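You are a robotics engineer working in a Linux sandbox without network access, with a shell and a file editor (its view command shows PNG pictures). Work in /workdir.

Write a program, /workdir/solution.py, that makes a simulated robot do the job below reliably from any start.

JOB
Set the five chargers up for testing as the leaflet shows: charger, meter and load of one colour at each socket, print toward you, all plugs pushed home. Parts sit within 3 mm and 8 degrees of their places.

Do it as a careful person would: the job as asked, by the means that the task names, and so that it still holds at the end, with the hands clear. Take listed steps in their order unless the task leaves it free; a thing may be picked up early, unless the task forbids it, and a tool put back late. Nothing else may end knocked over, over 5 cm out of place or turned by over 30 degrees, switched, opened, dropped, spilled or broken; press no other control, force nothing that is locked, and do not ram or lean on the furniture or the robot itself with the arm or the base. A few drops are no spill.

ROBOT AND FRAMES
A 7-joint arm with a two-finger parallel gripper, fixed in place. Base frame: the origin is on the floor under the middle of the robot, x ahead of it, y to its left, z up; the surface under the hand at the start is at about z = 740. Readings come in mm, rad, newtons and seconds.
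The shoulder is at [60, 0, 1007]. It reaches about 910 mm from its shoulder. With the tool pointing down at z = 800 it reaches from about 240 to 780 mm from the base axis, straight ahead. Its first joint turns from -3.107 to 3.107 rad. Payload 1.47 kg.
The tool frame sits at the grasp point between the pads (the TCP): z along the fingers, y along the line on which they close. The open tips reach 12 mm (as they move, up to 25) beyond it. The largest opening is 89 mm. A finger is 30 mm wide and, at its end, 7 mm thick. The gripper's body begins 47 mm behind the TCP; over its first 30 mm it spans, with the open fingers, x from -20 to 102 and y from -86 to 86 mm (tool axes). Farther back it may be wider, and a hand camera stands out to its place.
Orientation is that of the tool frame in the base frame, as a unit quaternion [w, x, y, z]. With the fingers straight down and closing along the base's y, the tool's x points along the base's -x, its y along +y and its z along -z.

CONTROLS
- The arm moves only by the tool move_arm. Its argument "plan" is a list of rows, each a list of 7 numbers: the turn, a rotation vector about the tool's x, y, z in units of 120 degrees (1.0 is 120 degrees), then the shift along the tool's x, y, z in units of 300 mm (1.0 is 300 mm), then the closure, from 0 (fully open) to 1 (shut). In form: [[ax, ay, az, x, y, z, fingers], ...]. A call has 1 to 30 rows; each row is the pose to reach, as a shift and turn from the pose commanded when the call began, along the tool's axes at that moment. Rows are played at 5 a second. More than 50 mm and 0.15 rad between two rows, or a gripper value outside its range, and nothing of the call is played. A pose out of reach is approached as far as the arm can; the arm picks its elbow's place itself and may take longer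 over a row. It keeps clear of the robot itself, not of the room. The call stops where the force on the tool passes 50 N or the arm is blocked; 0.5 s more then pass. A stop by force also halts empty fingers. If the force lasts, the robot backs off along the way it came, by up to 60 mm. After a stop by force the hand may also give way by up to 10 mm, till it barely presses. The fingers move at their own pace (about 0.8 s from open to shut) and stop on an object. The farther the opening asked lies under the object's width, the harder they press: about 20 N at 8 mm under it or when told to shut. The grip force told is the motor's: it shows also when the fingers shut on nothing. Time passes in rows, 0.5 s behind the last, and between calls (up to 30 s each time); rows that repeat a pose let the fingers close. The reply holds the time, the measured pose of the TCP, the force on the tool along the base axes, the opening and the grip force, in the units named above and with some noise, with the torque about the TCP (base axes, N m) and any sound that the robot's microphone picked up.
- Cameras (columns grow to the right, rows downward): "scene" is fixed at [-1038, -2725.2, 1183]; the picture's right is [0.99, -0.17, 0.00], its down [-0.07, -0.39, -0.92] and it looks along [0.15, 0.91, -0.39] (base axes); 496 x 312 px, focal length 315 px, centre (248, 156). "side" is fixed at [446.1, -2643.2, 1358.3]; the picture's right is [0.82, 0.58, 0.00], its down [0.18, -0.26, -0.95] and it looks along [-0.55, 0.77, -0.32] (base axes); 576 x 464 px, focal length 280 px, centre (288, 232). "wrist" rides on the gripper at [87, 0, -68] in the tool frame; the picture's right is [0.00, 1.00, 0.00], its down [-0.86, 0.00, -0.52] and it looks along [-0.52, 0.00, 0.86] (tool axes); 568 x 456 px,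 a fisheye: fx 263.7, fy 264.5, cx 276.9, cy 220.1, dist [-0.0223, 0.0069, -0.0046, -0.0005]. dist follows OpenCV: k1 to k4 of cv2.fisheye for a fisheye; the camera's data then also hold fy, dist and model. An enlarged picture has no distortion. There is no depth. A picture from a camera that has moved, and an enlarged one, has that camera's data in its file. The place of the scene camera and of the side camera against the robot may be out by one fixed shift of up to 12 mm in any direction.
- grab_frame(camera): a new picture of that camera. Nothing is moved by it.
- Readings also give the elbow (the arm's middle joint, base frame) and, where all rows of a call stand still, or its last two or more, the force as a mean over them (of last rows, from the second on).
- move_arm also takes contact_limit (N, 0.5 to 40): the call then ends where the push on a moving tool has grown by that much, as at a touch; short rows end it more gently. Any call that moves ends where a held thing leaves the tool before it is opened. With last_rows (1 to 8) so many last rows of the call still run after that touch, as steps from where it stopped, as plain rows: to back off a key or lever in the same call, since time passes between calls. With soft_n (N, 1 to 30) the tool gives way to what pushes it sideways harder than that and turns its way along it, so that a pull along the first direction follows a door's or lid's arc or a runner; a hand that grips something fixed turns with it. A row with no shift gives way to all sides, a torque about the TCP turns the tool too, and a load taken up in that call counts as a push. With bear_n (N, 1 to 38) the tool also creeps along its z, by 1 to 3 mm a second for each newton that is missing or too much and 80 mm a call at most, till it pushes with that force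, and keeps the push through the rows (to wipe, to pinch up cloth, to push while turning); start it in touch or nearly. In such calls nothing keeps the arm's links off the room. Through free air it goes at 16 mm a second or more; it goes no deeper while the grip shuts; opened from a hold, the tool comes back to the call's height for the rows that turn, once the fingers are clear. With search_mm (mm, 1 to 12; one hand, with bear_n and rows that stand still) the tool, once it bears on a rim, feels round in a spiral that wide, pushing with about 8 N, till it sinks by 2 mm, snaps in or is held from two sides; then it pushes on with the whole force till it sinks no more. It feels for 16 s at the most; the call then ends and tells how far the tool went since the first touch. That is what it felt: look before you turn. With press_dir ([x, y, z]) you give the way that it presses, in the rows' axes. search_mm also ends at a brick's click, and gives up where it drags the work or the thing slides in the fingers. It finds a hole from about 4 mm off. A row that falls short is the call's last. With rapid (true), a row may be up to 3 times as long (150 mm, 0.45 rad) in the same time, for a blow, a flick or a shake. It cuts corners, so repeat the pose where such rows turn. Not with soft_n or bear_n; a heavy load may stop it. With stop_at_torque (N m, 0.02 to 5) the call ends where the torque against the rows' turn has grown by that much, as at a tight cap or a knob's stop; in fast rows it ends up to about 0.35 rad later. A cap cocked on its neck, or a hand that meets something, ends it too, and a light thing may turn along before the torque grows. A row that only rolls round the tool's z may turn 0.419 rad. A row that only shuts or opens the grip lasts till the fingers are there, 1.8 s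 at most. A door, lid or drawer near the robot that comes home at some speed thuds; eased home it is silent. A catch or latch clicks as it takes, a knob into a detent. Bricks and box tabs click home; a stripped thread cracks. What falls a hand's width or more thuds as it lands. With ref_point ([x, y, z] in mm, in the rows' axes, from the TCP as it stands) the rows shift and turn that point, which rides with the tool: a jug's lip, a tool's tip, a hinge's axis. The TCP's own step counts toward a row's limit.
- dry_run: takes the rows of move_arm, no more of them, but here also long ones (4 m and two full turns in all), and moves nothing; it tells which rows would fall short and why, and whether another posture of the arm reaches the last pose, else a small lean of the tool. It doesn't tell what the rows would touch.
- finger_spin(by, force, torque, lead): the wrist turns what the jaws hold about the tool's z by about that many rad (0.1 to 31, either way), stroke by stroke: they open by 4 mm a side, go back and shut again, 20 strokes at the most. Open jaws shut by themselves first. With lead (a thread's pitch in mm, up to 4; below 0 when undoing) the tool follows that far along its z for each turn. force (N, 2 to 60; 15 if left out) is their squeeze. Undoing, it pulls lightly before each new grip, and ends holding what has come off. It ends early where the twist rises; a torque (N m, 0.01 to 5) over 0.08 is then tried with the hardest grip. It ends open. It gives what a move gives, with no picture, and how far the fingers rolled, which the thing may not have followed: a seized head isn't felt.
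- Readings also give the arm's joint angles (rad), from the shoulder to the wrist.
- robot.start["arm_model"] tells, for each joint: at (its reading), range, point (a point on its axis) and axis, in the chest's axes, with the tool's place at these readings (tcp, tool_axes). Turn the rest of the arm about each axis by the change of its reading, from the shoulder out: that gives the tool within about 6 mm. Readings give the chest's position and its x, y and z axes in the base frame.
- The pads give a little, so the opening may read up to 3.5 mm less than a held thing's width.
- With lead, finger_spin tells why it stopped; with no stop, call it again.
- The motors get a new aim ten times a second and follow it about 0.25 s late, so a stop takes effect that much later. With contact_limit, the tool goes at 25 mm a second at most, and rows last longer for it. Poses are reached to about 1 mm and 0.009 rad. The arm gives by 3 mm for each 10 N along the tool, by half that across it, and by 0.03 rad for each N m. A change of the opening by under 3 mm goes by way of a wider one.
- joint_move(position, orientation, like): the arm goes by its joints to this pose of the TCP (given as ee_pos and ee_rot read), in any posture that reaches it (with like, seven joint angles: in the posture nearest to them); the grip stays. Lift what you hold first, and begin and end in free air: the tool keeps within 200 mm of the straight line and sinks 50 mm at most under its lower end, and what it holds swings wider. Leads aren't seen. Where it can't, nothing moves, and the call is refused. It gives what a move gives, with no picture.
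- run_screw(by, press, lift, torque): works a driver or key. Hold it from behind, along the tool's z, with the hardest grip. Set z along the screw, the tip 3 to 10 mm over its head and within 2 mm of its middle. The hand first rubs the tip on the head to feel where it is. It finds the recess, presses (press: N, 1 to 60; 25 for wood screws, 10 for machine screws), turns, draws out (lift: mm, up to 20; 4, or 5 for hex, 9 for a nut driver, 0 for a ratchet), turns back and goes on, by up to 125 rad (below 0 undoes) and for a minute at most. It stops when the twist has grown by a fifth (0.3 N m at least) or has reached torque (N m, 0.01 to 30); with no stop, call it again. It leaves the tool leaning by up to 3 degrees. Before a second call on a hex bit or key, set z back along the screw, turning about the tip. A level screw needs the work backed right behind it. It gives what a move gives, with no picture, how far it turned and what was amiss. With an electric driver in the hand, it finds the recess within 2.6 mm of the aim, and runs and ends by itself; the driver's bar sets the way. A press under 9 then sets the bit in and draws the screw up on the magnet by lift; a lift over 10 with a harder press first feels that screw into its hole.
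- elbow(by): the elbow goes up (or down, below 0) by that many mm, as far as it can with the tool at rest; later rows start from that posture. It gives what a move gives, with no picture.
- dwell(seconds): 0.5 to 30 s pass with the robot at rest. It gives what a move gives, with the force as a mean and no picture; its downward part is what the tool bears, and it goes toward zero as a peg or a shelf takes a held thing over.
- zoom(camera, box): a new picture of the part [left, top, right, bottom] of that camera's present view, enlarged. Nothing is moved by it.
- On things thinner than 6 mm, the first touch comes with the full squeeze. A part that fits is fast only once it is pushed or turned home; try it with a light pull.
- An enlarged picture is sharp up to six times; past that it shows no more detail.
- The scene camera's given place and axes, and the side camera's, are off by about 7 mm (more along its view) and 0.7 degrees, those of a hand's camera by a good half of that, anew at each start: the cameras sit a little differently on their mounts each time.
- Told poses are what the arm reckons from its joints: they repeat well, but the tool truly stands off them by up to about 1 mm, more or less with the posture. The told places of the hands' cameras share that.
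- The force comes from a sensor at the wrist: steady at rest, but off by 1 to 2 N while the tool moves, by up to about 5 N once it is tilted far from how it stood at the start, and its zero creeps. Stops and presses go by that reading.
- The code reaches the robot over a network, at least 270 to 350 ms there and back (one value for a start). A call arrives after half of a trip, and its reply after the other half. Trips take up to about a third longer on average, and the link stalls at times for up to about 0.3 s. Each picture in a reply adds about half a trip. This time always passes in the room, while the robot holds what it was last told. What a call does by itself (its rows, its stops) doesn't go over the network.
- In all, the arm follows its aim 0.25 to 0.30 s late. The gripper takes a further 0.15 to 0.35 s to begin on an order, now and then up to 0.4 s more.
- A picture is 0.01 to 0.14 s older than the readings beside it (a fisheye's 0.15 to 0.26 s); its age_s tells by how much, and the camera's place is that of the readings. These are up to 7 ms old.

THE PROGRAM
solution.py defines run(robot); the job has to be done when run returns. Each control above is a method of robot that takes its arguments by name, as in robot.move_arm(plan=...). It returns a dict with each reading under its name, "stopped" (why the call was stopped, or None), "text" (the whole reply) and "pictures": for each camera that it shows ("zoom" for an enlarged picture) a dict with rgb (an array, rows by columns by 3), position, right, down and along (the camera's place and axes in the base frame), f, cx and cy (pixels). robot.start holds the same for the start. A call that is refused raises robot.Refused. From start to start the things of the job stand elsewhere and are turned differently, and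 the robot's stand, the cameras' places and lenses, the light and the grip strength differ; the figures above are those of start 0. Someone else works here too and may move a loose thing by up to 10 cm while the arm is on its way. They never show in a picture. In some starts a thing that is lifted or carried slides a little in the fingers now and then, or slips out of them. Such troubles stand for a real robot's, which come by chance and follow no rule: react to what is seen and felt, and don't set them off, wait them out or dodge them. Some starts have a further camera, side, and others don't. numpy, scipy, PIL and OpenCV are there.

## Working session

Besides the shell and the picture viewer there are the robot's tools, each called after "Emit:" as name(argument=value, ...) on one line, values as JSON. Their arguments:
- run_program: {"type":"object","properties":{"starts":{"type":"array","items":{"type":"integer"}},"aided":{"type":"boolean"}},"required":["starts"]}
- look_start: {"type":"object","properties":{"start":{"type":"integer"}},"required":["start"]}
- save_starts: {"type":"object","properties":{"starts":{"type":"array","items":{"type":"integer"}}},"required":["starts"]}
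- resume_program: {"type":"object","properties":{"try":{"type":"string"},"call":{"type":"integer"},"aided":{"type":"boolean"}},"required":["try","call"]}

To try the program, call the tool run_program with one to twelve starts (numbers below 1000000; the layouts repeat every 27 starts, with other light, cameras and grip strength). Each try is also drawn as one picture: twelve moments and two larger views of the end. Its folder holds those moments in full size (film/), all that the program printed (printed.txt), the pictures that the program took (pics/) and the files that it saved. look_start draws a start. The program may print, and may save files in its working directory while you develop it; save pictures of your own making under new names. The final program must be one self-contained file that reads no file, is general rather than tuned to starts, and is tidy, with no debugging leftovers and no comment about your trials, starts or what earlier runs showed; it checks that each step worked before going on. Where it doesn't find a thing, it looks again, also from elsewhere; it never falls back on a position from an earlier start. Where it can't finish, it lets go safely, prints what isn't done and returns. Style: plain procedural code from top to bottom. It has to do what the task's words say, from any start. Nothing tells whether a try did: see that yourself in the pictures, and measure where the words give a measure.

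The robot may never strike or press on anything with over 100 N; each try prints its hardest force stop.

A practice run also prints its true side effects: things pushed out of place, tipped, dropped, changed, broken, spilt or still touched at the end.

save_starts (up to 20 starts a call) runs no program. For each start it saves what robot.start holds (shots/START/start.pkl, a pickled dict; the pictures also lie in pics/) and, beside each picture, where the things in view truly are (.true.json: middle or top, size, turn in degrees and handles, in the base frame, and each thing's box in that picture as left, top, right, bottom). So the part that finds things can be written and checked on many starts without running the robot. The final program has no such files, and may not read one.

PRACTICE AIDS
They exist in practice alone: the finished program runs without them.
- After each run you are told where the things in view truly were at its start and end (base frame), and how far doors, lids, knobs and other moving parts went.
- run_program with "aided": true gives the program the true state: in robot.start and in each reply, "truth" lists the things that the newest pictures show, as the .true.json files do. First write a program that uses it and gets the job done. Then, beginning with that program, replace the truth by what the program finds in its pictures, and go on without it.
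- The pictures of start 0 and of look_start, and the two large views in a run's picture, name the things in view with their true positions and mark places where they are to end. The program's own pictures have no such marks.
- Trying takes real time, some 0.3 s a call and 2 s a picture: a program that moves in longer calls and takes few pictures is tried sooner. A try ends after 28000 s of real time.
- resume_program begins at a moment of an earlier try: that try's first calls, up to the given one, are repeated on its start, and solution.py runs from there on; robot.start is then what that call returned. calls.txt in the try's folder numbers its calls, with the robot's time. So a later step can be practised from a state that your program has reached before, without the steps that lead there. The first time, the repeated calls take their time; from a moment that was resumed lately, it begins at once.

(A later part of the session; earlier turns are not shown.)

Emit:
run_program(starts=[0,6,8,22], aided=true)

```text
start 0: the program ran to its end; ended at 249 s after 150 calls; force stops 0; side effects: none; picture: runs/012_start0/film.png
truly, at the start (base frame, mm): white wall charger middle [557.0, 194.0, 760.0], turned 144.0 degrees; blue wall charger middle [377.0, 399.0, 752.0], turned -22.0 degrees; red wall charger middle [392.0, 175.0, 765.0], turned -157.0 degrees; green wall charger middle [307.0, 117.0, 760.0], turned -113.0 degrees; yellow wall charger middle [278.0, 216.0, 757.0], turned 2.0 degrees; white usb meter middle [353.0, 0.0, 782.0], turned -90.0 degrees; blue usb meter middle [353.0, -130.0, 782.0], turned -90.0 degrees; red usb meter middle [353.0, -195.0, 782.0], turned -90.0 degrees; green usb meter middle [353.0, 65.0, 782.0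], turned -90.0 degrees; yellow usb meter middle [353.0, -65.0, 782.0], turned -90.0 degrees; white test load middle [311.0, -344.0, 772.0], turned 0.0 degrees; blue test load middle [384.0, -402.0, 772.0], turned -155.0 degrees; red test load middle [568.0, -376.0, 772.0], turned 7.0 degrees; green test load middle [487.0, -403.0, 772.0], turned 100.0 degrees; yellow test load middle [429.0, -249.0, 772.0], turned 159.0 degrees; black test strip middle [503.0, -65.0, 769.0], turned -90.0 degrees
truly, at the end (base frame, mm): blue wall charger middle [377.0, 399.0, 752.0], turned -22.0 degrees; red wall charger middle [392.0, 175.0, 765.0], turned -157.0 degrees; green wall charger middle [307.0, 117.0, 760.0], turned -113.0 degrees; yellow wall charger middle [278.0, 216.0, 757.0], turned 2.0 degrees; blue test load middle [384.0, -402.0, 772.0], turned -155.0 degrees; red test load middle [568.0, -376.0, 772.0], turned 7.0 degrees; grey test board middle [448.0, -65.0, 754.0], turned -90.0 degrees; black test strip middle [503.0, -65.0, 769.0], turned -90.0 degrees
truly, parts that move: mailer front wall turns from 90 (shut) to 0 (open) degrees: 0 at the start, 0 to 0 on the way, 0 at the end
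strip 0 0.34297124
calib 0.07335950764095299 [3, 3, 3, 3, 3, 3, 3, 3]
white usb meter the arm refused a move: it found no way there; nothing moved
8 [3, 3, 3, 3, 3, 3, 3, 3, 3, 3] 270.44406247138977

start 6: the program ran to its end; ended at 247 s after 148 calls; force stops 0; side effects: none; picture: runs/012_start6/film.png
truly, at the start (base frame, mm): white wall charger middle [198.0, 703.0, 782.0], turned 158.0 degrees; blue wall charger middle [72.0, 752.0, 752.0], turned 163.0 degrees; red wall charger middle [246.0, 598.0, 760.0], turned 171.0 degrees; green wall charger middle [218.0, 496.0, 760.0], turned -17.0 degrees; yellow wall charger middle [71.0, 630.0, 760.0], turned -150.0 degrees; white usb meter middle [250.0, 391.0, 782.0], turned -45.0 degrees; blue usb meter middle [342.0, 299.0, 782.0], turned -45.0 degrees; red usb meter middle [387.0, 253.0, 782.0], turned -45.0 degrees; green usb meter middle [204.0, 437.0, 782.0], turned -45.0 degrees; yellow usb meter middle [296.0, 345.0, 782.0], turned -45.0 degrees; white test load middle [513.0, 211.0, 763.0], turned 116.0 degrees; blue test load middle [635.0, 66.0, 764.0], turned -38.0 degrees; red test load middle [692.0, 307.0, 772.0], turned 66.0 degrees; yellow test load middle [566.0, 260.0, 772.0], turned -124.0 degrees; black test strip middle [402.0, 451.0, 769.0], turned -45.0 degrees; grey test board middle [363.0, 412.0, 754.0], turned -45.0 degrees
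truly, at the end (base frame, mm): white wall charger middle [198.0, 703.0, 782.0], turned 158.0 degrees; blue wall charger middle [72.0, 752.0, 752.0], turned 163.0 degrees; red wall charger middle [246.0, 598.0, 760.0], turned 171.0 degrees; green wall charger middle [218.0, 496.0, 760.0], turned -17.0 degrees; yellow wall charger middle [71.0, 630.0, 760.0], turned -150.0 degrees; grey test board middle [363.0, 412.0, 754.0], turned -45.0 degrees; charger test leaflet middle [525.0, 699.0, 873.0], turned -35.0 degrees; black test strip middle [402.0, 451.0, 769.0], turned -45.0 degrees
strip 0 0.37592492
0 0 a pose is out of reach
calib 0.07588108296951127 [3, 3, 3, 3, 3, 3, 3]
8 [3, 3, 3, 3, 3, 3, 3, 3, 3, 3, 3] 268.23747634887695

start 8: the program ran to its end; ended at 253 s after 145 calls; force stops 0; side effects: none; picture: runs/012_start8/film.png
truly, at the start (base frame, mm): white wall charger middle [288.0, 622.0, 760.0], turned 132.0 degrees; blue wall charger middle [224.0, 534.0, 770.0], turned -89.0 degrees; red wall charger middle [233.0, 489.0, 760.0], turned -129.0 degrees; green wall charger middle [142.0, 344.0, 760.0], turned -36.0 degrees; yellow wall charger middle [110.0, 514.0, 760.0], turned 53.0 degrees; white usb meter middle [320.0, 250.0, 782.0], turned -45.0 degrees; blue usb meter middle [412.0, 158.0, 782.0], turned -45.0 degrees; red usb meter middle [458.0, 112.0, 782.0], turned -45.0 degrees; green usb meter middle [274.0, 296.0, 782.0], turned -45.0 degrees; yellow usb meter middle [366.0, 204.0, 782.0], turned -45.0 degrees; white test load middle [447.0, 21.0, 764.0], turned 91.0 degrees; blue test load middle [561.0, -112.0, 764.0], turned -68.0 degrees; red test load middle [677.0, 154.0, 772.0], turned 164.0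 degrees; green test load middle [650.0, -40.0, 772.0], turned 168.0 degrees; yellow test load middle [556.0, 129.0, 772.0], turned -66.0 degrees; grey test board middle [433.0, 271.0, 754.0], turned -45.0 degrees
truly, at the end (base frame, mm): white wall charger middle [288.0, 622.0, 760.0], turned 132.0 degrees; blue wall charger middle [224.0, 534.0, 770.0], turned -89.0 degrees; red wall charger middle [233.0, 489.0, 760.0], turned -129.0 degrees; yellow wall charger middle [110.0, 514.0, 760.0], turned 53.0 degrees; green usb meter middle [274.0, 296.0, 782.0], turned -45.0 degrees; black test strip middle [472.0, 310.0, 769.0], turned -45.0 degrees; grey test board middle [433.0, 271.0, 754.0], turned -45.0 degrees; charger test leaflet middle [677.0, 492.0, 873.0], turned -52.0 degrees
strip 0 0.39740363
calib 0.09490449584989812 [3, 3, 3, 3, 3, 3, 3, 3]
yellow wall charger the arm refused a move: it found no way there; nothing moved
8 [3, 3, 3, 3, 3, 3, 3, 3, 3, 3] 271.99643087387085

start 22: the program ran to its end; ended at 248 s after 152 calls; force stops 0; side effects: none; picture: runs/012_start22/film.png
truly, at the start (base frame, mm): white wall charger middle [330.0, 641.0, 760.0], turned -86.0 degrees; blue wall charger middle [176.0, 673.0, 752.0], turned -144.0 degrees; red wall charger middle [344.0, 504.0, 760.0], turned -118.0 degrees; green wall charger middle [258.0, 328.0, 766.0], turned -44.0 degrees; yellow wall charger middle [46.0, 503.0, 752.0], turned -1.0 degrees; white usb meter middle [358.0, 283.0, 783.0], turned -43.0 degrees; blue usb meter middle [448.0, 193.0, 782.0], turned -45.0 degrees; red usb meter middle [494.0, 147.0, 782.0], turned -45.0 degrees; green usb meter middle [327.0, 314.0, 782.0], turned -45.0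 degrees; yellow usb meter middle [402.0, 239.0, 782.0], turned -45.0 degrees; red test load middle [769.0, 124.0, 772.0], turned 128.0 degrees; green test load middle [823.0, 37.0, 755.0], turned 174.0 degrees; yellow test load middle [567.0, 141.0, 772.0], turned 1.0 degrees; grey test board middle [469.0, 306.0, 754.0], turned -45.0 degrees; black test strip middle [508.0, 345.0, 769.0], turned -45.0 degrees
truly, at the end (base frame, mm): white wall charger middle [330.0, 641.0, 760.0], turned -86.0 degrees; blue wall charger middle [176.0, 673.0, 752.0], turned -144.0 degrees; red wall charger middle [344.0, 504.0, 760.0], turned -118.0 degrees; yellow wall charger middle [46.0, 503.0, 752.0], turned -1.0 degrees; grey test board middle [469.0, 306.0, 754.0], turned -45.0 degrees; black test strip middle [508.0, 345.0, 769.0], turned -45.0 degrees
strip 0 0.36475685
0 0 a pose is out of reach
calib 0.17780613279201749 [3, 3, 3, 3, 3, 3, 3]
yellow wall charger the arm refused a move: it found no way there; nothing moved
8 [3, 3, 3, 3, 3, 3, 3, 3, 3, 3, 3] 271.5783269405365
```

```bash
cd /workdir && ls && cat build.sh && wc -l src/*.py && cat src/a_geom.py src/b_models.py
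```

```text
__pycache__
base.py
build.sh
mont.py
pics
runs
sheet.py
shots
sol.py
solution.py
src
start0
t1.py
t2.py
t3.py
t4.py
truth_list.py
v
#!/bin/bash
cd /workdir; cat src/*.py > sol.py
  139 src/a_geom.py
  118 src/b_models.py
  201 src/c_arm.py
  177 src/d_cam.py
  209 src/e_see.py
   55 src/f_find.py
   11 src/z_main.py
  910 total
import itertools
from types import SimpleNamespace

import cv2
import numpy as np
from scipy import ndimage
from scipy.optimize import least_squares
from scipy.spatial.transform import Rotation

# ---------------------------------------------------------------- poses and boxes

X, Y, Z = np.eye(3)
SIGNS = np.array(list(itertools.product((-1.0, 1.0), repeat=3)))


class Trouble(Exception):
    """A step did not work; the text tells what was seen or felt."""


def dot(a, b):
    return (a * b).sum(-1)


def unit(v):
    return v / (np.linalg.norm(v, axis=-1, keepdims=True) + 1e-12)


def spin(axis, angle):
    """Rotation matrices about unit axes by angles in rad."""
    K, angle = np.cross(np.eye(3), axis[..., None, :]), np.asarray(angle)[..., None, None]
    return np.eye(3) + np.sin(angle) * K + (1 - np.cos(angle)) * (K @ K)


def turn(axis, degrees):
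    return spin(axis, np.radians(degrees))


def pose(position=(0, 0, 0), rotation=np.eye(3)):
    position, rotation = np.asarray(position, float), np.asarray(rotation, float)
    T = np.zeros(np.broadcast_shapes(position.shape[:-1], rotation.shape[:-2]) + (4, 4))
    T[..., :3, :3], T[..., :3, 3], T[..., 3, 3] = rotation, position, 1
    return T


def inverse(T):
    R = np.swapaxes(T[..., :3, :3], -1, -2)
    return pose(-(R @ T[..., :3, 3:])[..., 0], R)


def apply(T, points):
    return np.asarray(points, float) @ np.swapaxes(T[..., :3, :3], -1, -2) + (
        T[:3, 3] if T.ndim == 2 else T[..., None, :3, 3])


def shifted(T, by):
    return pose(by) @ T


def raised(T, height):
    return shifted(T, np.multiply.outer(height, Z))


def nudge(step):
    """The pose made of a shift (mm) and a rotation vector (rad)."""
    step = np.asarray(step, float)
    return pose(step[..., :3], Rotation.from_rotvec(step[..., 3:]).as_matrix())


def rotation_vector(R):
    return Rotation.from_matrix(R).as_rotvec()


def apart(A, B):
    """Distance (mm) and angle (degrees) between two poses."""
    angle = np.linalg.norm(rotation_vector(A[:3, :3].T @ B[:3, :3]))
    return np.linalg.norm(A[:3, 3] - B[:3, 3]), np.degrees(angle)


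def boxes(*spans):
    """A set of boxes, as (poses, half sizes), from spans (x0, x1, y0, y1, z0, z1)."""
    spans = np.array(spans, float).reshape(-1, 3, 2)
    return pose(spans.mean(2)), np.abs(spans[..., 1] - spans[..., 0]) / 2


def placed(T, shape):
    return T @ shape[0], shape[1]


def joined(*shapes):
    return np.concatenate([s[0] for s in shapes]), np.concatenate([s[1] for s in shapes])


def corners(shape):
    return (np.einsum('bij,bkj->bki', shape[0][:, :3, :3], SIGNS * shape[1][:, None])
            + shape[0][:, None, :3, 3]).reshape(-1, 3)


def point_gaps(points, shape):
    """Distance from each point to each box."""
    local = np.einsum('...bi,bij->...bj', points[..., None, :] - shape[0][:, :3, 3], shape[0][:, :3, :3])
    return np.linalg.norm(np.maximum(np.abs(local) - shape[1], 0), axis=-1)


def clearance(poses, shape, room, enough=30.0):
    """The least gap (below 0: overlap) between the room and the shape at each pose, by separating axes."""
    poses = poses.reshape(-1, 4, 4)
    gaps = np.full(len(poses), float(enough))
    for offset, a in zip(*shape):
        mine = poses @ offset
        n, m = np.nonzero(point_gaps(mine[:, :3, 3], room) < np.linalg.norm(a) + enough)
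        if not len(n):
            continue
        back = np.swapaxes(mine[n, :3, :3], 1, 2)
        R, b = back @ room[0][m, :3, :3], room[1][m]
        t = (back @ (room[0][m, :3, 3] - mine[n, :3, 3])[..., None])[..., 0]
        Q = np.abs(R)
        gap = np.maximum((np.abs(t) - a - (Q @ b[..., None])[..., 0]).max(1),
                         (np.abs((t[:, None] @ R)[:, 0]) - b - a @ Q).max(1))
        for i, j in itertools.product(range(3), repeat=2):
            i1, i2, j1, j2 = (i + 1) % 3, (i + 2) % 3, (j + 1) % 3, (j + 2) % 3
            length = np.sqrt(np.maximum(1 - Q[:, i, j] ** 2, 1e-9))
            along = (np.abs(t[:, i2] * R[:, i1, j] - t[:, i1] * R[:, i2, j]) - a[i1] * Q[:, i2, j]
                     - a[i2] * Q[:, i1, j] - b[:, j1] * Q[:, i, j2] - b[:, j2] * Q[:, i, j1]) / length
            gap = np.maximum(gap, np.where(length > 0.03, along, -np.inf))
        np.minimum.at(gaps, n, gap)
    return gaps


def hidden(eye, points, shape, slack=0.6):
    """Which points have one of the boxes between them and the eye."""
    if not len(shape[0]):
        return np.zeros(len(points), bool)
    R, centre = shape[0][:, :3, :3], shape[0][:, :3, 3]
    start = np.einsum('bi,bij->bj', eye - centre, R)
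    way = np.einsum('ni,bij->nbj', points - eye, R) + 1e-9
    low, high = (-shape[1] - start) / way, (shape[1] - start) / way
    enter, leave = np.minimum(low, high).max(2), np.minimum(np.maximum(low, high).min(2), 1)
    return ((leave - np.maximum(enter, 0)) * np.linalg.norm(points - eye, axis=1)[:, None] > slack).any(1)


# ---------------------------------------------------------------- the equipment
# Fixture frame: origin on the table under the middle socket, x away from the robot, y to the left.
# Part frame: origin where the plug leaves the body, z away from the plug, x across, the print toward -y.

COLOURS = ('red', 'green', 'blue', 'yellow', 'white')
STRIP_TOP = 50.0
RING_RADIUS = 20.0
SOCKETS = 64.0 * np.array([2, 1, 0, -1, -2])
HOLDERS = {'charger': [(-150, 235), (-150, 365), (-65, 235), (-65, 365), (15, 300)],
           'meter': [(-150, y) for y in (130, 65, 0, -65, -130)],
           'load': [(-150, -235), (-150, -360), (-65, -235), (-65, -360), (15, -300)]}
HOLDER_SIZE = {'charger': (17, 25, 29), 'meter': (13, 19, 22), 'load': (13, 19, 22)}
BOARD_TOP = 8.0
BOARD = boxes((-215, 105, -400, 400, 0, BOARD_TOP))
STRIP = boxes((-32, 32, -168, 168, 8, STRIP_TOP), (-42, 42, -180, 180, 8, 13))
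BLOCKS = boxes(*[(x - a, x + a, y - b, y + b, BOARD_TOP, top)
                 for kind, (a, b, top) in HOLDER_SIZE.items() for x, y in HOLDERS[kind]])
TABLE = boxes((-1500, 1500, -1500, 1500, -100, 0))
FACING = turn(Z, -90)
PAINT, METAL, SCREEN = range(3)


def line(start, end, normal_a, normal_b, radius=0.0, side=0.0):
    """Samples along an edge: point, direction, the normals of its two faces, its rounding, its side."""
    start, end = np.array(start, float), np.array(end, float)
    count = max(1, round(np.linalg.norm(end - start) / 2.5))
    return [[*(start + (end - start) * (i + 0.5) / count), *unit(end - start), *normal_a, *normal_b, radius, side]
            for i in range(count)]


def box_lines(span, radius=0.0):
    limits, lines = np.reshape(span, (3, 2)) + [radius, -radius], []
    for axis, a, b in itertools.product(range(3), (0, 1), (0, 1)):
        i, j = (axis + 1) % 3, (axis + 2) % 3
        ends = np.zeros((2, 3))
        ends[:, axis], ends[:, i], ends[:, j] = limits[axis], limits[i, a], limits[j, b]
        lines += line(*ends, (2 * a - 1) * np.eye(3)[i], (2 * b - 1) * np.eye(3)[j], radius)
    return lines


def outline(points, normal):
    return sum((line(a, b, normal, normal) for a, b in zip(points, [*points[1:], points[0]])), [])


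def port_lines(height):
    return outline([(-6.4, -2.8, height), (6.4, -2.8, height), (6.4, 2.8, height), (-6.4, 2.8, height)], Z)


def box_patches(span, finish, without=()):
    """Samples over a box's faces: point, normal times area, finish."""
    limits, patches = np.reshape(span, (3, 2)), []
    for axis, end in itertools.product(range(3), (0, 1)):
        if (axis, end) in without:
            continue
        counts = np.maximum(2, np.rint((limits[:, 1] - limits[:, 0]) / 6)).astype(int)
        ticks = [low + (high - low) * (np.arange(n) + 0.5) / n for (low, high), n in zip(limits, counts)]
        ticks[axis], cell = [limits[axis, end]], (limits[:, 1] - limits[:, 0]) / counts
        area = (2 * end - 1) * np.eye(3)[axis] * np.prod(cell) / cell[axis]
        patches += [[*point, *area, finish] for point in itertools.product(*ticks)]
    return patches


def charger_model():
    body = (-18, 18, -12, 12, 0, 46)
    pins = sum((line((x, 0, -16.5), (x, 0, 0), -Z, -Z, 2.0, side) for x in (-9.5, 9.5) for side in (-1, 1)), [])
    return SimpleNamespace(height=46.0, plug=19.0, push=26.0, grip_zone=body, label=(-12, 12, 6, 30),
                           body=boxes(body), solid=boxes(body, (-11.5, 11.5, -2, 2, -19, 0)), opaque=boxes(body),
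                           lines=np.array(box_lines(body, 0.5) + port_lines(46) + pins),
                           patches=np.array(box_patches(body, PAINT)))


def meter_model():
    body, plug = (-12, 12, -7, 7, 0, 50), (-6, 6, -2.25, 2.25, -10, 0)
    screen = outline([(-10, -7, 2), (10, -7, 2), (10, -7, 37), (-10, -7, 37)], -Y)
    patches = np.array(box_patches(body, PAINT))
    patches[(patches[:, 4] < 0) & (patches[:, 2] < 37), 6] = SCREEN
    return SimpleNamespace(height=50.0, plug=10.0, push=12.0, grip_zone=body, label=(-8, 8, 5, 34),
                           body=boxes(body), solid=boxes(body, plug), opaque=boxes(body, plug), patches=patches,
                           lines=np.array(box_lines(body, 0.5) + port_lines(50) + screen + box_lines(plug)))


def load_model():
    collar, sink, plug = (-15, 15, -7, 7, 0, 12), (-14, 14, -6.5, 6.5, 12, 38), (-6, 6, -2.25, 2.25, -10, 0)
    fins = [(x - 0.75, x + 0.75, -6.5, 6.5, 12, 38) for x in np.linspace(-13.25, 13.25, 7)]
    core = (-13.25, 13.25, -2, 2, 12, 38)
    lines = np.array(sum((box_lines(fin) for fin in fins), []))
    lines = lines[(lines[:, 2] > 12.1) & ((np.abs(lines[:, 1]) > 2.2) | (np.abs(lines[:, 0]) > 13.9))]
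    lines = lines[(np.abs(lines[:, 0]) > 13.9) | (lines[:, 2] > 37.9) | (np.abs(lines[:, 2] % 7.8 - 4) < 1.3)]
    spine = [line((x - 1, y, 38), (x + 1, y, 38), Z, Z)[0] for x in np.linspace(-11.04, 11.04, 6) for y in (-2, 2)]
    return SimpleNamespace(height=38.0, plug=10.0, push=12.0, grip_zone=(-14, 14, -6.5, 6.5, 12, 38),
                           label=(-12, 12, 3.5, 8.5), body=boxes(collar, sink), solid=boxes(collar, sink, plug),
                           opaque=boxes(collar, core, plug, *fins),
                           lines=np.array([*box_lines(collar, 0.8), *lines, *spine, *box_lines(plug)]),
                           patches=np.array(box_patches(collar, PAINT, [(2, 1)]) + box_patches(sink, METAL, [(2, 0)])))


KINDS = {'charger': charger_model(), 'meter': meter_model(), 'load': load_model()}


def loose_shapes(w, without=None):
    """The boxes of all parts whose places are known, but for the one in the hand."""
    return [placed(part.pose, KINDS[part.kind].solid) for part in w.parts.values()
            if part.pose is not None and part is not without and part is not w.held]


def obstacles(w, without=None):
    if w.fixture is None:
        return placed(pose([0, 0, w.table + 100]), TABLE)
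    fixed = placed(w.fixture, joined(TABLE, BOARD, STRIP, BLOCKS, w.leaflet))
    return joined(fixed, *loose_shapes(w, without))


def leaflet_shape(right, left):
    """The leaning leaflet with room to spare, between two places along the strip."""
    slope = pose([115, 0, 0], turn(Y, 26))
    return placed(slope, boxes((0, 100, right, left, -60, 315)))
```

```bash
cd /workdir && cat src/c_arm.py
```

```text
# ---------------------------------------------------------------- the arm

FULL_OPENING = 88.8
TOOL_DOWN = np.diag([-1.0, 1.0, -1.0])
EYE = np.array([87.0, 0.0, -68.0])
GAZE = unit(np.array([-0.5173, 0.0, 0.8558]))
MOUNT = pose(EYE, np.column_stack([Y, np.cross(GAZE, Y), GAZE]))
PALM = boxes((-25, 25, -51, 51, -85, -46), (-36, 36, -51, 51, -150, -85), (-57, -33, -18, 18, -120, -77),
             (-42, 42, -52, 42, -290, -150))
CAMERA = boxes((74, 110, -17, 17, -102, -64), (30, 80, -8, 8, -130, -88))


def fingertip(opening):
    """How far the tips reach beyond the TCP; the fingers swing on an arc."""
    return -34.5 + np.sqrt(59.6 ** 2 - (opening / 2 - 7.0) ** 2)


def fingers(opening):
    tip, side = fingertip(opening), opening / 2
    spans = [(16, 0, 7, -39, 0), (9, 7, 14, -48, -8), (14, 3, 19, -62, -38), (8, 14, 30, -72, -44),
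             (8, 28, 45, -95, -58)]
    return boxes(*[(-x, x, s * (side + y0), s * (side + y1), tip + z0, tip + z1)
                   for x, y0, y1, z0, z1 in spans for s in (-1, 1)])


def hand(opening):
    return joined(fingers(opening), PALM, CAMERA)


def forward(w, q):
    """Tool poses, joint points and joint axes at joint angles q (n by 7)."""
    T, points, axes = pose(np.tile(w.chest, (len(q), 1))), [], []
    for point, axis, angle in zip(w.arm['point'], unit(w.arm['axis']), (q - w.arm['at']).T):
        points.append(T[:, :3, :3] @ point + T[:, :3, 3])
        axes.append(T[:, :3, :3] @ axis)
        R = spin(axis, angle)
        T = T @ pose(point - R @ point, R)
    return T @ pose(w.arm['tcp'], w.arm['tool_axes'].T), np.stack(points, 1), np.stack(axes, 1)


def angle_about(axis, a, b):
    return np.arctan2(dot(axis, np.cross(a, b)), dot(a, b) - dot(a, axis) * dot(b, axis))


def angles_giving(axis, a, b, value):
    """The two turns of a about the axis after which its product with b has the value (nan if none)."""
    fixed = dot(a, axis) * dot(b, axis)
    cosine = (value - fixed) / (np.hypot(dot(a, b) - fixed, dot(axis, np.cross(a, b))) + 1e-12)
    spread = np.arccos(np.where(np.abs(cosine) <= 1, cosine, np.nan))
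    return angle_about(axis, a, b) + np.stack([spread, -spread])


def postures(w, tool):
    """All joint angles that reach a tool pose, in closed form for a sweep of the last joint."""
    p, k, (low, high) = w.arm['point'], unit(w.arm['axis']), w.arm['range'].T
    whole = shifted(tool, -w.chest) @ inverse(pose(w.arm['tcp'], w.arm['tool_axes'].T))
    q7 = np.linspace(low[6], high[6], 160) - w.arm['at'][6]
    undo = spin(k[6], -q7)
    R6, reach = whole[:3, :3] @ undo, apply(whole, undo @ (p[5] - p[6]) + p[6]) - p[0]
    fore, upper = p[5] - p[3], p[0] - p[3]
    q4 = angles_giving(k[3], fore, upper, (fore @ fore + upper @ upper - dot(reach, reach)) / 2)[1]
    R4, out = spin(k[3], q4), unit(reach)
    folded = unit(R4 @ fore - upper)
    R3 = spin(unit(np.cross(folded, out)), np.arccos(np.clip(dot(folded, out), -1, 1)))
    R3 = spin(out, angles_giving(out, R3 @ R4 @ k[4], R6 @ k[5], k[4] @ k[5])) @ R3
    q2 = angles_giving(k[1], k[2], k[0], R3 @ k[2] @ k[0])
    q1 = angle_about(k[0], spin(k[1], q2) @ k[2], R3 @ k[2])
    q3 = angle_about(k[2], k[1], spin(k[1], -q2) @ spin(k[0], -q1) @ R3 @ k[1])
    rest = np.swapaxes(R3 @ R4, -1, -2) @ R6
    q5 = angle_about(k[4], k[5], rest @ k[5])
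    q6 = angle_about(k[5], k[4], spin(k[4], -q5) @ rest @ k[4])
    q = np.stack(np.broadcast_arrays(q1, q2, q3, q4, q5, q6, q7), -1).reshape(-1, 7) + w.arm['at']
    q = (q + np.pi) % (2 * np.pi) - np.pi
    return q[((q > low + 0.08) & (q < high - 0.08)).all(1)]


def best_posture(w, tools, room):
    """Joint angles for the first of some tool poses, from which the others follow by small changes; or None."""
    tools = tools.reshape(-1, 4, 4)
    q = postures(w, tools[0])
    if not len(q):
        return None
    points = forward(w, q)[1]
    swivel = angle_about(unit(points[:, 5] - w.shoulder), Z, points[:, 3] - w.shoulder)
    margin = np.minimum(q - w.arm['range'][:, 0], w.arm['range'][:, 1] - q)
    cost = (swivel ** 2 + 8 * (np.maximum(0.45 - margin, 0) ** 2).sum(1) + 0.08 * np.abs(q[:, [2, 4]]).sum(1)
            + 0.04 * np.abs(q - w.joints).sum(1))
    order = np.argsort(cost)
    q = q[order[np.abs(swivel[order]) < 1.4][:60]]
    q = first = q[links_clear(w, q, room)] if len(q) else q
    for tool in tools[1:]:
        others = postures(w, tool)
        if not len(others) or not len(q):
            return None
        change = np.abs(q[:, None] - others).max(2)
        q = others[change.argmin(1)]
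        good = (change.min(1) < 0.7) & links_clear(w, q, room)
        q, first = q[good], first[good]
    return first[0] if len(first) else None


def links_clear(w, q, room):
    """Whether the arm keeps off the room, and the hand off the arm, at joint angles q."""
    T, points, axes = forward(w, q)
    elbow, wrist = points[:, 3], points[:, 5]
    bend = wrist - 343 * axes[:, 4]
    share = np.linspace(0, 1, 6)[:, None, None]
    upper = np.swapaxes(w.shoulder + share * (elbow - w.shoulder), 0, 1)
    fore = np.swapaxes(bend + share * (wrist - bend), 0, 1)
    base = np.broadcast_to(w.shoulder - np.outer([80, 160, 240], Z), (len(q), 3, 3))
    off_room = point_gaps(np.concatenate([upper[:, 3:], fore], 1), room).min((1, 2)) > 68
    body = apply(inverse(T), np.concatenate([base, upper, fore[:, :4]], 1))
    off_hand = point_gaps(body, hand(FULL_OPENING)).min((1, 2)) > 58
    folded = np.linalg.norm(wrist[:, None] - np.concatenate([base, upper[:, :2]], 1), axis=2).min(1) < 135
    return off_room & off_hand & ~folded


def note(w, reply):
    """Keep the readings of a reply."""
    a, b, c, d = reply['ee_rot']
    w.tool = pose(reply['ee_pos'], Rotation.from_quat([b, c, d, a]).as_matrix())
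    w.joints, w.force = np.array(reply['joint angles']), np.array(reply['force'])
    w.opening, w.squeeze, w.reply = reply['width'], reply['gripper_force'], reply
    return reply


def rows_to(w, target, pace, rest):
    step = inverse(w.aim) @ target
    shift, twist = step[:3, 3], rotation_vector(step[:3, :3])
    count = max(1, np.ceil(np.linalg.norm(shift) / pace), np.ceil(np.linalg.norm(twist) / 0.12))
    count = int(min(count, 30 - rest))
    shares = [i / count for i in range(1, count + 1)] + [1.0] * rest
    return [[*map(float, twist * s / np.radians(120)), *map(float, shift * s / 300), w.closure] for s in shares]


def move(w, target, pace=25.0, rest=1, **options):
    """Move the tool along a straight line. Returns why it was stopped, or None."""
    reply = note(w, w.robot.move_arm(plan=rows_to(w, target, pace, rest), **options))
    distance, angle = apart(w.tool, target)
    short = distance > 3 + 0.35 * np.linalg.norm(w.force) or angle > 3
    w.aim = w.tool if reply['stopped'] or short else target
    return reply['stopped'] or ('fell short' if short else None)


def set_opening(w, opening):
    w.closure = float(np.clip(1 - opening / FULL_OPENING, 0, 1))
    move(w, w.aim, rest=4)


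def carried_shape(w):
    shape = hand(max(w.opening, 0))
    return joined(shape, placed(w.grip, KINDS[w.held.kind].solid)) if w.held else shape


def swing_is_clear(w, start, end, room):
    q = start + np.linspace(0, 1, int(np.abs(end - start).max() / 0.04) + 3)[:, None] * (end - start)
    tools = forward(w, q)[0]
    path = tools[:, :3, 3]
    bulge = np.linalg.norm(np.cross(path - path[0], unit(path[-1] - path[0])), axis=1).max()
    gaps = clearance(tools, carried_shape(w), room)
    return (bulge < 170 and path[:, 2].min() > min(path[0, 2], path[-1, 2]) - 40
            and gaps.min() > min(25, gaps[0] - 2, gaps[-1] - 2) and links_clear(w, q[1:], room).all())


def swing(w, q):
    tool = forward(w, q[None])[0][0]
    b, c, d, a = Rotation.from_matrix(tool[:3, :3]).as_quat()
    try:
        reply = note(w, w.robot.joint_move(position=tool[:3, 3].tolist(), like=q.tolist(),
                                           orientation=[float(v) for v in (a, b, c, d)]))
    except w.robot.Refused as refusal:
        raise Trouble(f'the arm refused a move: {refusal}')
    w.aim = w.tool if reply['stopped'] else tool
    if reply['stopped']:
        raise Trouble(f"a move was stopped: {reply['stopped']}")


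def travel(w, target, q=None):
    """Bring the tool to a pose in free air, by way of raised postures where the direct way is not clear."""
    room, start = obstacles(w), w.joints
    q = best_posture(w, target, room) if q is None else q
    if q is None:
        raise Trouble('a pose is out of reach')

    def aloft(joints, share):
        wrist = forward(w, joints[None])[1][0, 5] - w.shoulder
        high = np.array([np.arctan2(wrist[1], wrist[0]), -0.3, 0.0, 1.85, 0.0, 1.55, joints[6]])
        return joints + share * (high - joints)

    for a, b in sorted(itertools.product((0, 0.4, 1), repeat=2), key=sum):
        up, down = aloft(start, a), aloft(q, b)
        for pieces in (1, 2, 4):
            stops = [up + (down - up) * i / pieces for i in range(pieces + 1)]
            stops = [start] * (a > 0) + stops + [q] * (b > 0)
            if all(swing_is_clear(w, p, r, room) for p, r in zip(stops, stops[1:])):
                for stop in stops[1:]:
                    swing(w, stop)
                return
    raise Trouble('no clear way to a pose')
```

```bash
cd /workdir && cat src/d_cam.py src/f_find.py src/z_main.py solution.py
```

```text
# ---------------------------------------------------------------- pictures

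def view_of(w, picture):
    """A picture with the poses of the tool and of the camera, as it truly sits on its mount."""
    U, _, V = np.linalg.svd(np.column_stack([picture['right'], picture['down'], picture['along']]))
    tool = pose(w.tool[:3, 3], U @ V @ MOUNT[:3, :3].T)
    return SimpleNamespace(rgb=picture['rgb'].astype(np.float32), tool=tool, camera=tool @ w.mount,
                           opening=w.opening, dist=picture.get('dist'), joints=w.joints,
                           f=np.array([picture['f'], picture.get('fy', picture['f'])]),
                           centre=np.array([picture['cx'], picture['cy']]) - 0.5)


def project(view, points):
    local = (points - view.camera[:3, 3]) @ view.camera[:3, :3]
    if view.dist is None:
        return view.centre + view.f * local[..., :2] / np.maximum(local[..., 2:], 1)
    radius = np.linalg.norm(local[..., :2], axis=-1, keepdims=True) + 1e-9
    angle = np.minimum(np.arctan2(radius, local[..., 2:]), 1.5)
    bent = angle * np.polyval([*view.dist[::-1], 1], angle ** 2)
    return view.centre + view.f * bent * local[..., :2] / radius


def sample(image, pixels):
    """Image values at pixel positions of any shape; zero outside the image."""
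    flat = pixels.reshape(-1, 2).astype(np.float32)
    grid = np.vstack([flat, np.zeros((-len(flat) % 256, 2), np.float32)]).reshape(-1, 256, 2)
    values = cv2.remap(image, grid, None, cv2.INTER_LINEAR).reshape(-1, *image.shape[2:])
    return values[:len(flat)].reshape(*pixels.shape[:-1], *image.shape[2:])


def hand_in(view):
    return placed(view.tool, joined(fingers(view.opening), PALM))


def wide_view(w):
    w.wide = view_of(w, w.robot.grab_frame(camera='wrist')['pictures']['wrist'])
    return w.wide


def close_view(w, point, radius):
    """An enlarged picture of what lies within a radius of a point."""
    lens = SimpleNamespace(**{**vars(w.wide), 'camera': w.tool @ w.mount})
    middle = project(lens, np.asarray(point, float))
    half = np.clip(w.wide.f[0] * np.arctan2(radius, np.linalg.norm(point - lens.camera[:3, 3])), 40, 150)
    middle = np.clip(middle, half, np.array(w.wide.rgb.shape[1::-1]) - half)
    box = [int(v) for v in (*(middle - half), *(middle + half))]
    return view_of(w, w.robot.zoom(camera='wrist', box=box)['pictures']['zoom'])


def looking_pose(point, distance, heading, slant, roll=0.0):
    """The tool pose whose camera looks at a point, slanted from straight down toward a heading (degrees)."""
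    lean = np.degrees(np.arctan2(-GAZE[0], GAZE[2]))
    R = turn(Z, heading) @ turn(Y, -slant) @ turn(Z, roll) @ TOOL_DOWN @ turn(Y, lean)
    return pose(point - R @ (distance * GAZE + EYE), R)


def bearing(w, point):
    return np.degrees(np.arctan2(point[1] - w.shoulder[1], point[0] - w.shoulder[0]))


def go_and_settle(w, target, q=None):
    travel(w, target, q)
    note(w, w.robot.dwell(seconds=0.5))


def map_of(view, frame, xs, ys, height):
    """The picture laid out on a level plane, rows along the frame's x and columns along its y."""
    grid = np.stack(np.broadcast_arrays(xs[:, None], ys[None], height), -1)
    return sample(view.rgb, project(view, apply(frame, grid)))


# ---------------------------------------------------------------- finding the strip

def ring_response(plan, grain):
    """How much a map looks like a bright socket ring on a dark ground, at each place."""
    light = np.log(plan.max(2) + 12)
    reach = int(28 / grain)
    radius = grain * np.hypot(*np.mgrid[-reach:reach + 1, -reach:reach + 1])

    def mean(middle, half):
        kernel = np.clip((half - np.abs(radius - middle)) / grain + 0.5, 0, 1).astype(np.float32)
        return cv2.filter2D(light, -1, kernel / kernel.sum())

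    return mean(RING_RADIUS, 1.2) - np.maximum(mean(RING_RADIUS - 5, 2), mean(RING_RADIUS + 5, 1.5))


def spot_strip(w, view):
    """The fixture's frame from one wide picture, and how clearly its five rings show."""
    grain = 1.5
    xs, ys = [view.camera[i, 3] + np.arange(-450, 450, grain) for i in (0, 1)]
    response = ring_response(map_of(view, pose(), xs, ys, w.table + STRIP_TOP), grain)
    response = np.clip(ndimage.maximum_filter(response, 3), 0, 0.4)
    best = (0, None)
    for heading in np.arange(0, 180, 1.0):
        across = turn(Z, heading)[:2, 1]
        total = sum(np.sqrt(np.roll(response, tuple(np.rint(-y * across / grain).astype(int)), (0, 1)))
                    for y in SOCKETS)
        i, j = np.unravel_index(total.argmax(), total.shape)
        if total[i, j] > best[0]:
            away = turn(Z, heading)[:2, 0] @ [xs[i], ys[j]] > 0
            best = (total[i, j], pose([xs[i], ys[j], w.table], turn(Z, heading + (0 if away else 180))))
    return best[1], (best[0] / len(SOCKETS)) ** 2


def ring_pixels(w, view, leeway):
    """The sockets that a view shows whole, as (index, pixel of the ring's middle)."""
    grain, found = 0.25, []
    span = np.arange(-28 - leeway, 28.01 + leeway, grain)
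    for index, y in enumerate(SOCKETS):
        rim = apply(w.fixture, [0, y, STRIP_TOP] + turn(Z, np.arange(0, 360, 30.0)) @ X * (RING_RADIUS + 7))
        pixels = project(view, rim)
        if (pixels.min() < 0 or pixels.max() > len(view.rgb)
                or hidden(view.camera[:3, 3], rim, hand_in(view)).any()):
            continue
        margin = int(28 / grain)
        response = ring_response(map_of(view, w.fixture, span, span + y, STRIP_TOP), grain)
        response = response[margin:-margin, margin:-margin]
        if response.max() > 0.15:
            peak = np.array(ndimage.center_of_mass(np.maximum(response - 0.8 * response.max(), 0)))
            middle = [*(peak * grain - leeway + [0, y]), STRIP_TOP]
            found.append((index, project(view, apply(w.fixture, middle))))
    return found


def calibrate(w, sightings):
    """Fit the camera's seat on its mount and the fixture's frame to the rings seen from several sides."""
    first = w.fixture

    def unpack(p):
        return MOUNT @ nudge([*p[:3], *p[3:6] / 200]), first @ nudge([*p[6:9], 0, 0, p[9] / 200])

    def misfit(p):
        mount, fixture = unpack(p)
        errors = [p[:3] / 25, p[3:6] / 10]
        for view, rings in sightings:
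            view.camera = view.tool @ mount
            for index, pixel in rings:
                middle = apply(fixture, [0, SOCKETS[index], STRIP_TOP])
                errors.append((project(view, middle) - pixel) / view.f * np.linalg.norm(middle - view.camera[:3, 3]))
        return np.concatenate(errors)

    fit = least_squares(misfit, np.zeros(10), loss='soft_l1', f_scale=0.5)
    w.mount, w.fixture = unpack(fit.x)
    w.table = w.fixture[2, 3]
    return np.sqrt(np.mean(misfit(fit.x)[6:] ** 2))


def find_strip(w):
    """Find the strip from high up, then measure it and the camera from close by."""
    ahead = bearing(w, w.tool[:3, 3])
    for offset in (0, -30, 30, -60, 60, -90, 90):
        spot = w.shoulder * [1, 1, 0] + turn(Z, ahead + offset) @ [500, 0, w.table + STRIP_TOP]
        go_and_settle(w, looking_pose(spot, 380, ahead + offset, 15))
        frame, clearness = spot_strip(w, wide_view(w))
        print('strip', offset, clearness)
        if clearness < 0.15:
            continue
        w.fixture, sightings = frame, []
        heading = np.degrees(np.arctan2(frame[1, 0], frame[0, 0]))
        for y, side, slant, roll in ((0, 0, 20, 0), (90, 0, 35, 0), (-90, 0, 35, 0), (60, 80, 31, 0),
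                                     (-60, -80, 31, 0), (0, 0, 5, 0), (0, 150, 25, 0), (0, -150, 25, 0)):
            spot = apply(w.fixture, [0, y, STRIP_TOP])
            try:
                go_and_settle(w, looking_pose(spot, 230, heading + side, slant, roll))
            except Trouble as trouble:
                print(y, side, trouble)
                continue
            view = close_view(w, spot, 125)
            sightings.append((view, ring_pixels(w, view, 14)))
        error = calibrate(w, sightings)
        print('calib', error, [len(rings) for _, rings in sightings])
        if sum(len(rings) > 1 for _, rings in sightings) >= 4 and error < 1.5:
            w.sightings = sightings
            return
    raise Trouble('the strip was not found')


# ---------------------------------------------------------------- finding the parts

def in_reach(w, tool, margin=25.0):
    """Joint angles for a tool pose in free air, or None."""
    room = obstacles(w)
    return best_posture(w, tool, room) if clearance(tool, carried_shape(w), room)[0] > margin else None


def vantage(w, point, distance, heading, slant):
    """The nearest posture from which the camera sees a point along a direction, as (tool, joints); or None."""
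    options = []
    for roll in (0, 35, -35, 70, -70, 110, -110):
        tool = looking_pose(point, distance, heading, slant, roll)
        q = in_reach(w, tool) if corners(placed(tool, carried_shape(w)))[:, 2].min() > w.table + 88 else None
        if q is not None:
            options.append((np.abs(q - w.joints).max() + 0.3 * abs(q[2]) + abs(roll) / 200, len(options), tool, q))
    return min(options)[2:] if options else None


def survey(w, middles):
    """Wide pictures of the table around some points of the fixture's frame."""
    views = []
    for x, y in middles:
        point = apply(w.fixture, [x, y, 20])
        for side, slant in ((-70, 22), (70, 22)):
            stations = (vantage(w, point, 300, bearing(w, point) + side * share, slant + lean)
                        for share, lean in ((1, 0), (0.5, 10), (0.3, 22)))
            station = next(filter(None, stations), None)
            if station:
                go_and_settle(w, *station)
                views.append(wide_view(w))
    return views


def look_around(w, point, part=None, count=3, taken=()):
    """Close pictures of a place from directions that are far apart and little hidden."""
    room, ahead, views = obstacles(w, part), bearing(w, point), list(taken)
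    probes = point + 9 * SIGNS
    probes = probes[point_gaps(probes, room).min(1) > 0]
    options = [(ahead + side, slant) for side in range(-180, 180, 30) for slant in (15, 40)]
    while len(views) < count and options:
        def merit(option):
            eye = (looking_pose(point, 220, *option) @ MOUNT)[:3, 3]
            spread = [np.linalg.norm(unit(eye - point) - unit(view.camera[:3, 3] - point)) for view in views]
            blocked = hidden(eye, probes, room).mean() if len(probes) else 0
            return min(spread + [0.9]) - blocked + option[1] / 200 - abs(option[0] - ahead) / 700
        option = max(options, key=merit)
        options.remove(option)
        station = vantage(w, point, 220, *option)
        if station:
            go_and_settle(w, *station)
            views.append(close_view(w, point, 62))
    return views


def new_world(robot):
    start = robot.start
    w = SimpleNamespace(robot=robot, arm={key: np.array(value) for key, value in start['arm_model'].items()},
                        chest=np.array(start['chest position']), mount=MOUNT, table=740.0, fixture=None,
                        closure=0.0, held=None, grip=None, parts={}, leaflet=leaflet_shape(-420, 420),
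                        dice=np.random.default_rng(0))
    w.shoulder = w.chest + w.arm['point'][0]
    note(w, start)
    w.aim, w.wide = w.tool, view_of(w, start['pictures']['wrist'])
    return w
import sys; sys.path.insert(0,'/workdir')
from sol import *
import sol,pickle,time,builtins
def run(robot):
    t0=time.time()
    w=new_world(robot); truth={}
    old=sol.note
    def note2(w,r):
        for t in r.get('truth') or []: truth[t['name']]=t
        return old(w,r)
    sol.note=note2
    find_strip(w)
    w.leaflet=leaflet_shape(-300,300)
    sv=survey(w,[(-50,y) for y in (360,120,-120,-360)])
    note2(w,robot.dwell(seconds=.5))
    close={}
    for n,t in sorted(truth.items(),key=lambda e:apply(inverse(w.fixture),e[1]['centre'])[1]):
        if 'wall charger' in n or 'load' in n or ('meter' in n and (t['tilt']!=0 or n.startswith('white'))):
            try: close[n]=look_around(w,np.array(t['centre'])+w.dice.normal(size=3)*4)
            except Trouble as e: print(n,e)
    for v in sv+sum(close.values(),[])+[s[0] for s in w.sightings]: v.rgb=v.rgb.astype(np.uint8)
    w.robot=None; pickle.dump((w,sv,close,truth),open('d.pkl','wb'))
    print(len(sv),[len(c) for c in close.values()],time.time()-t0)
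```

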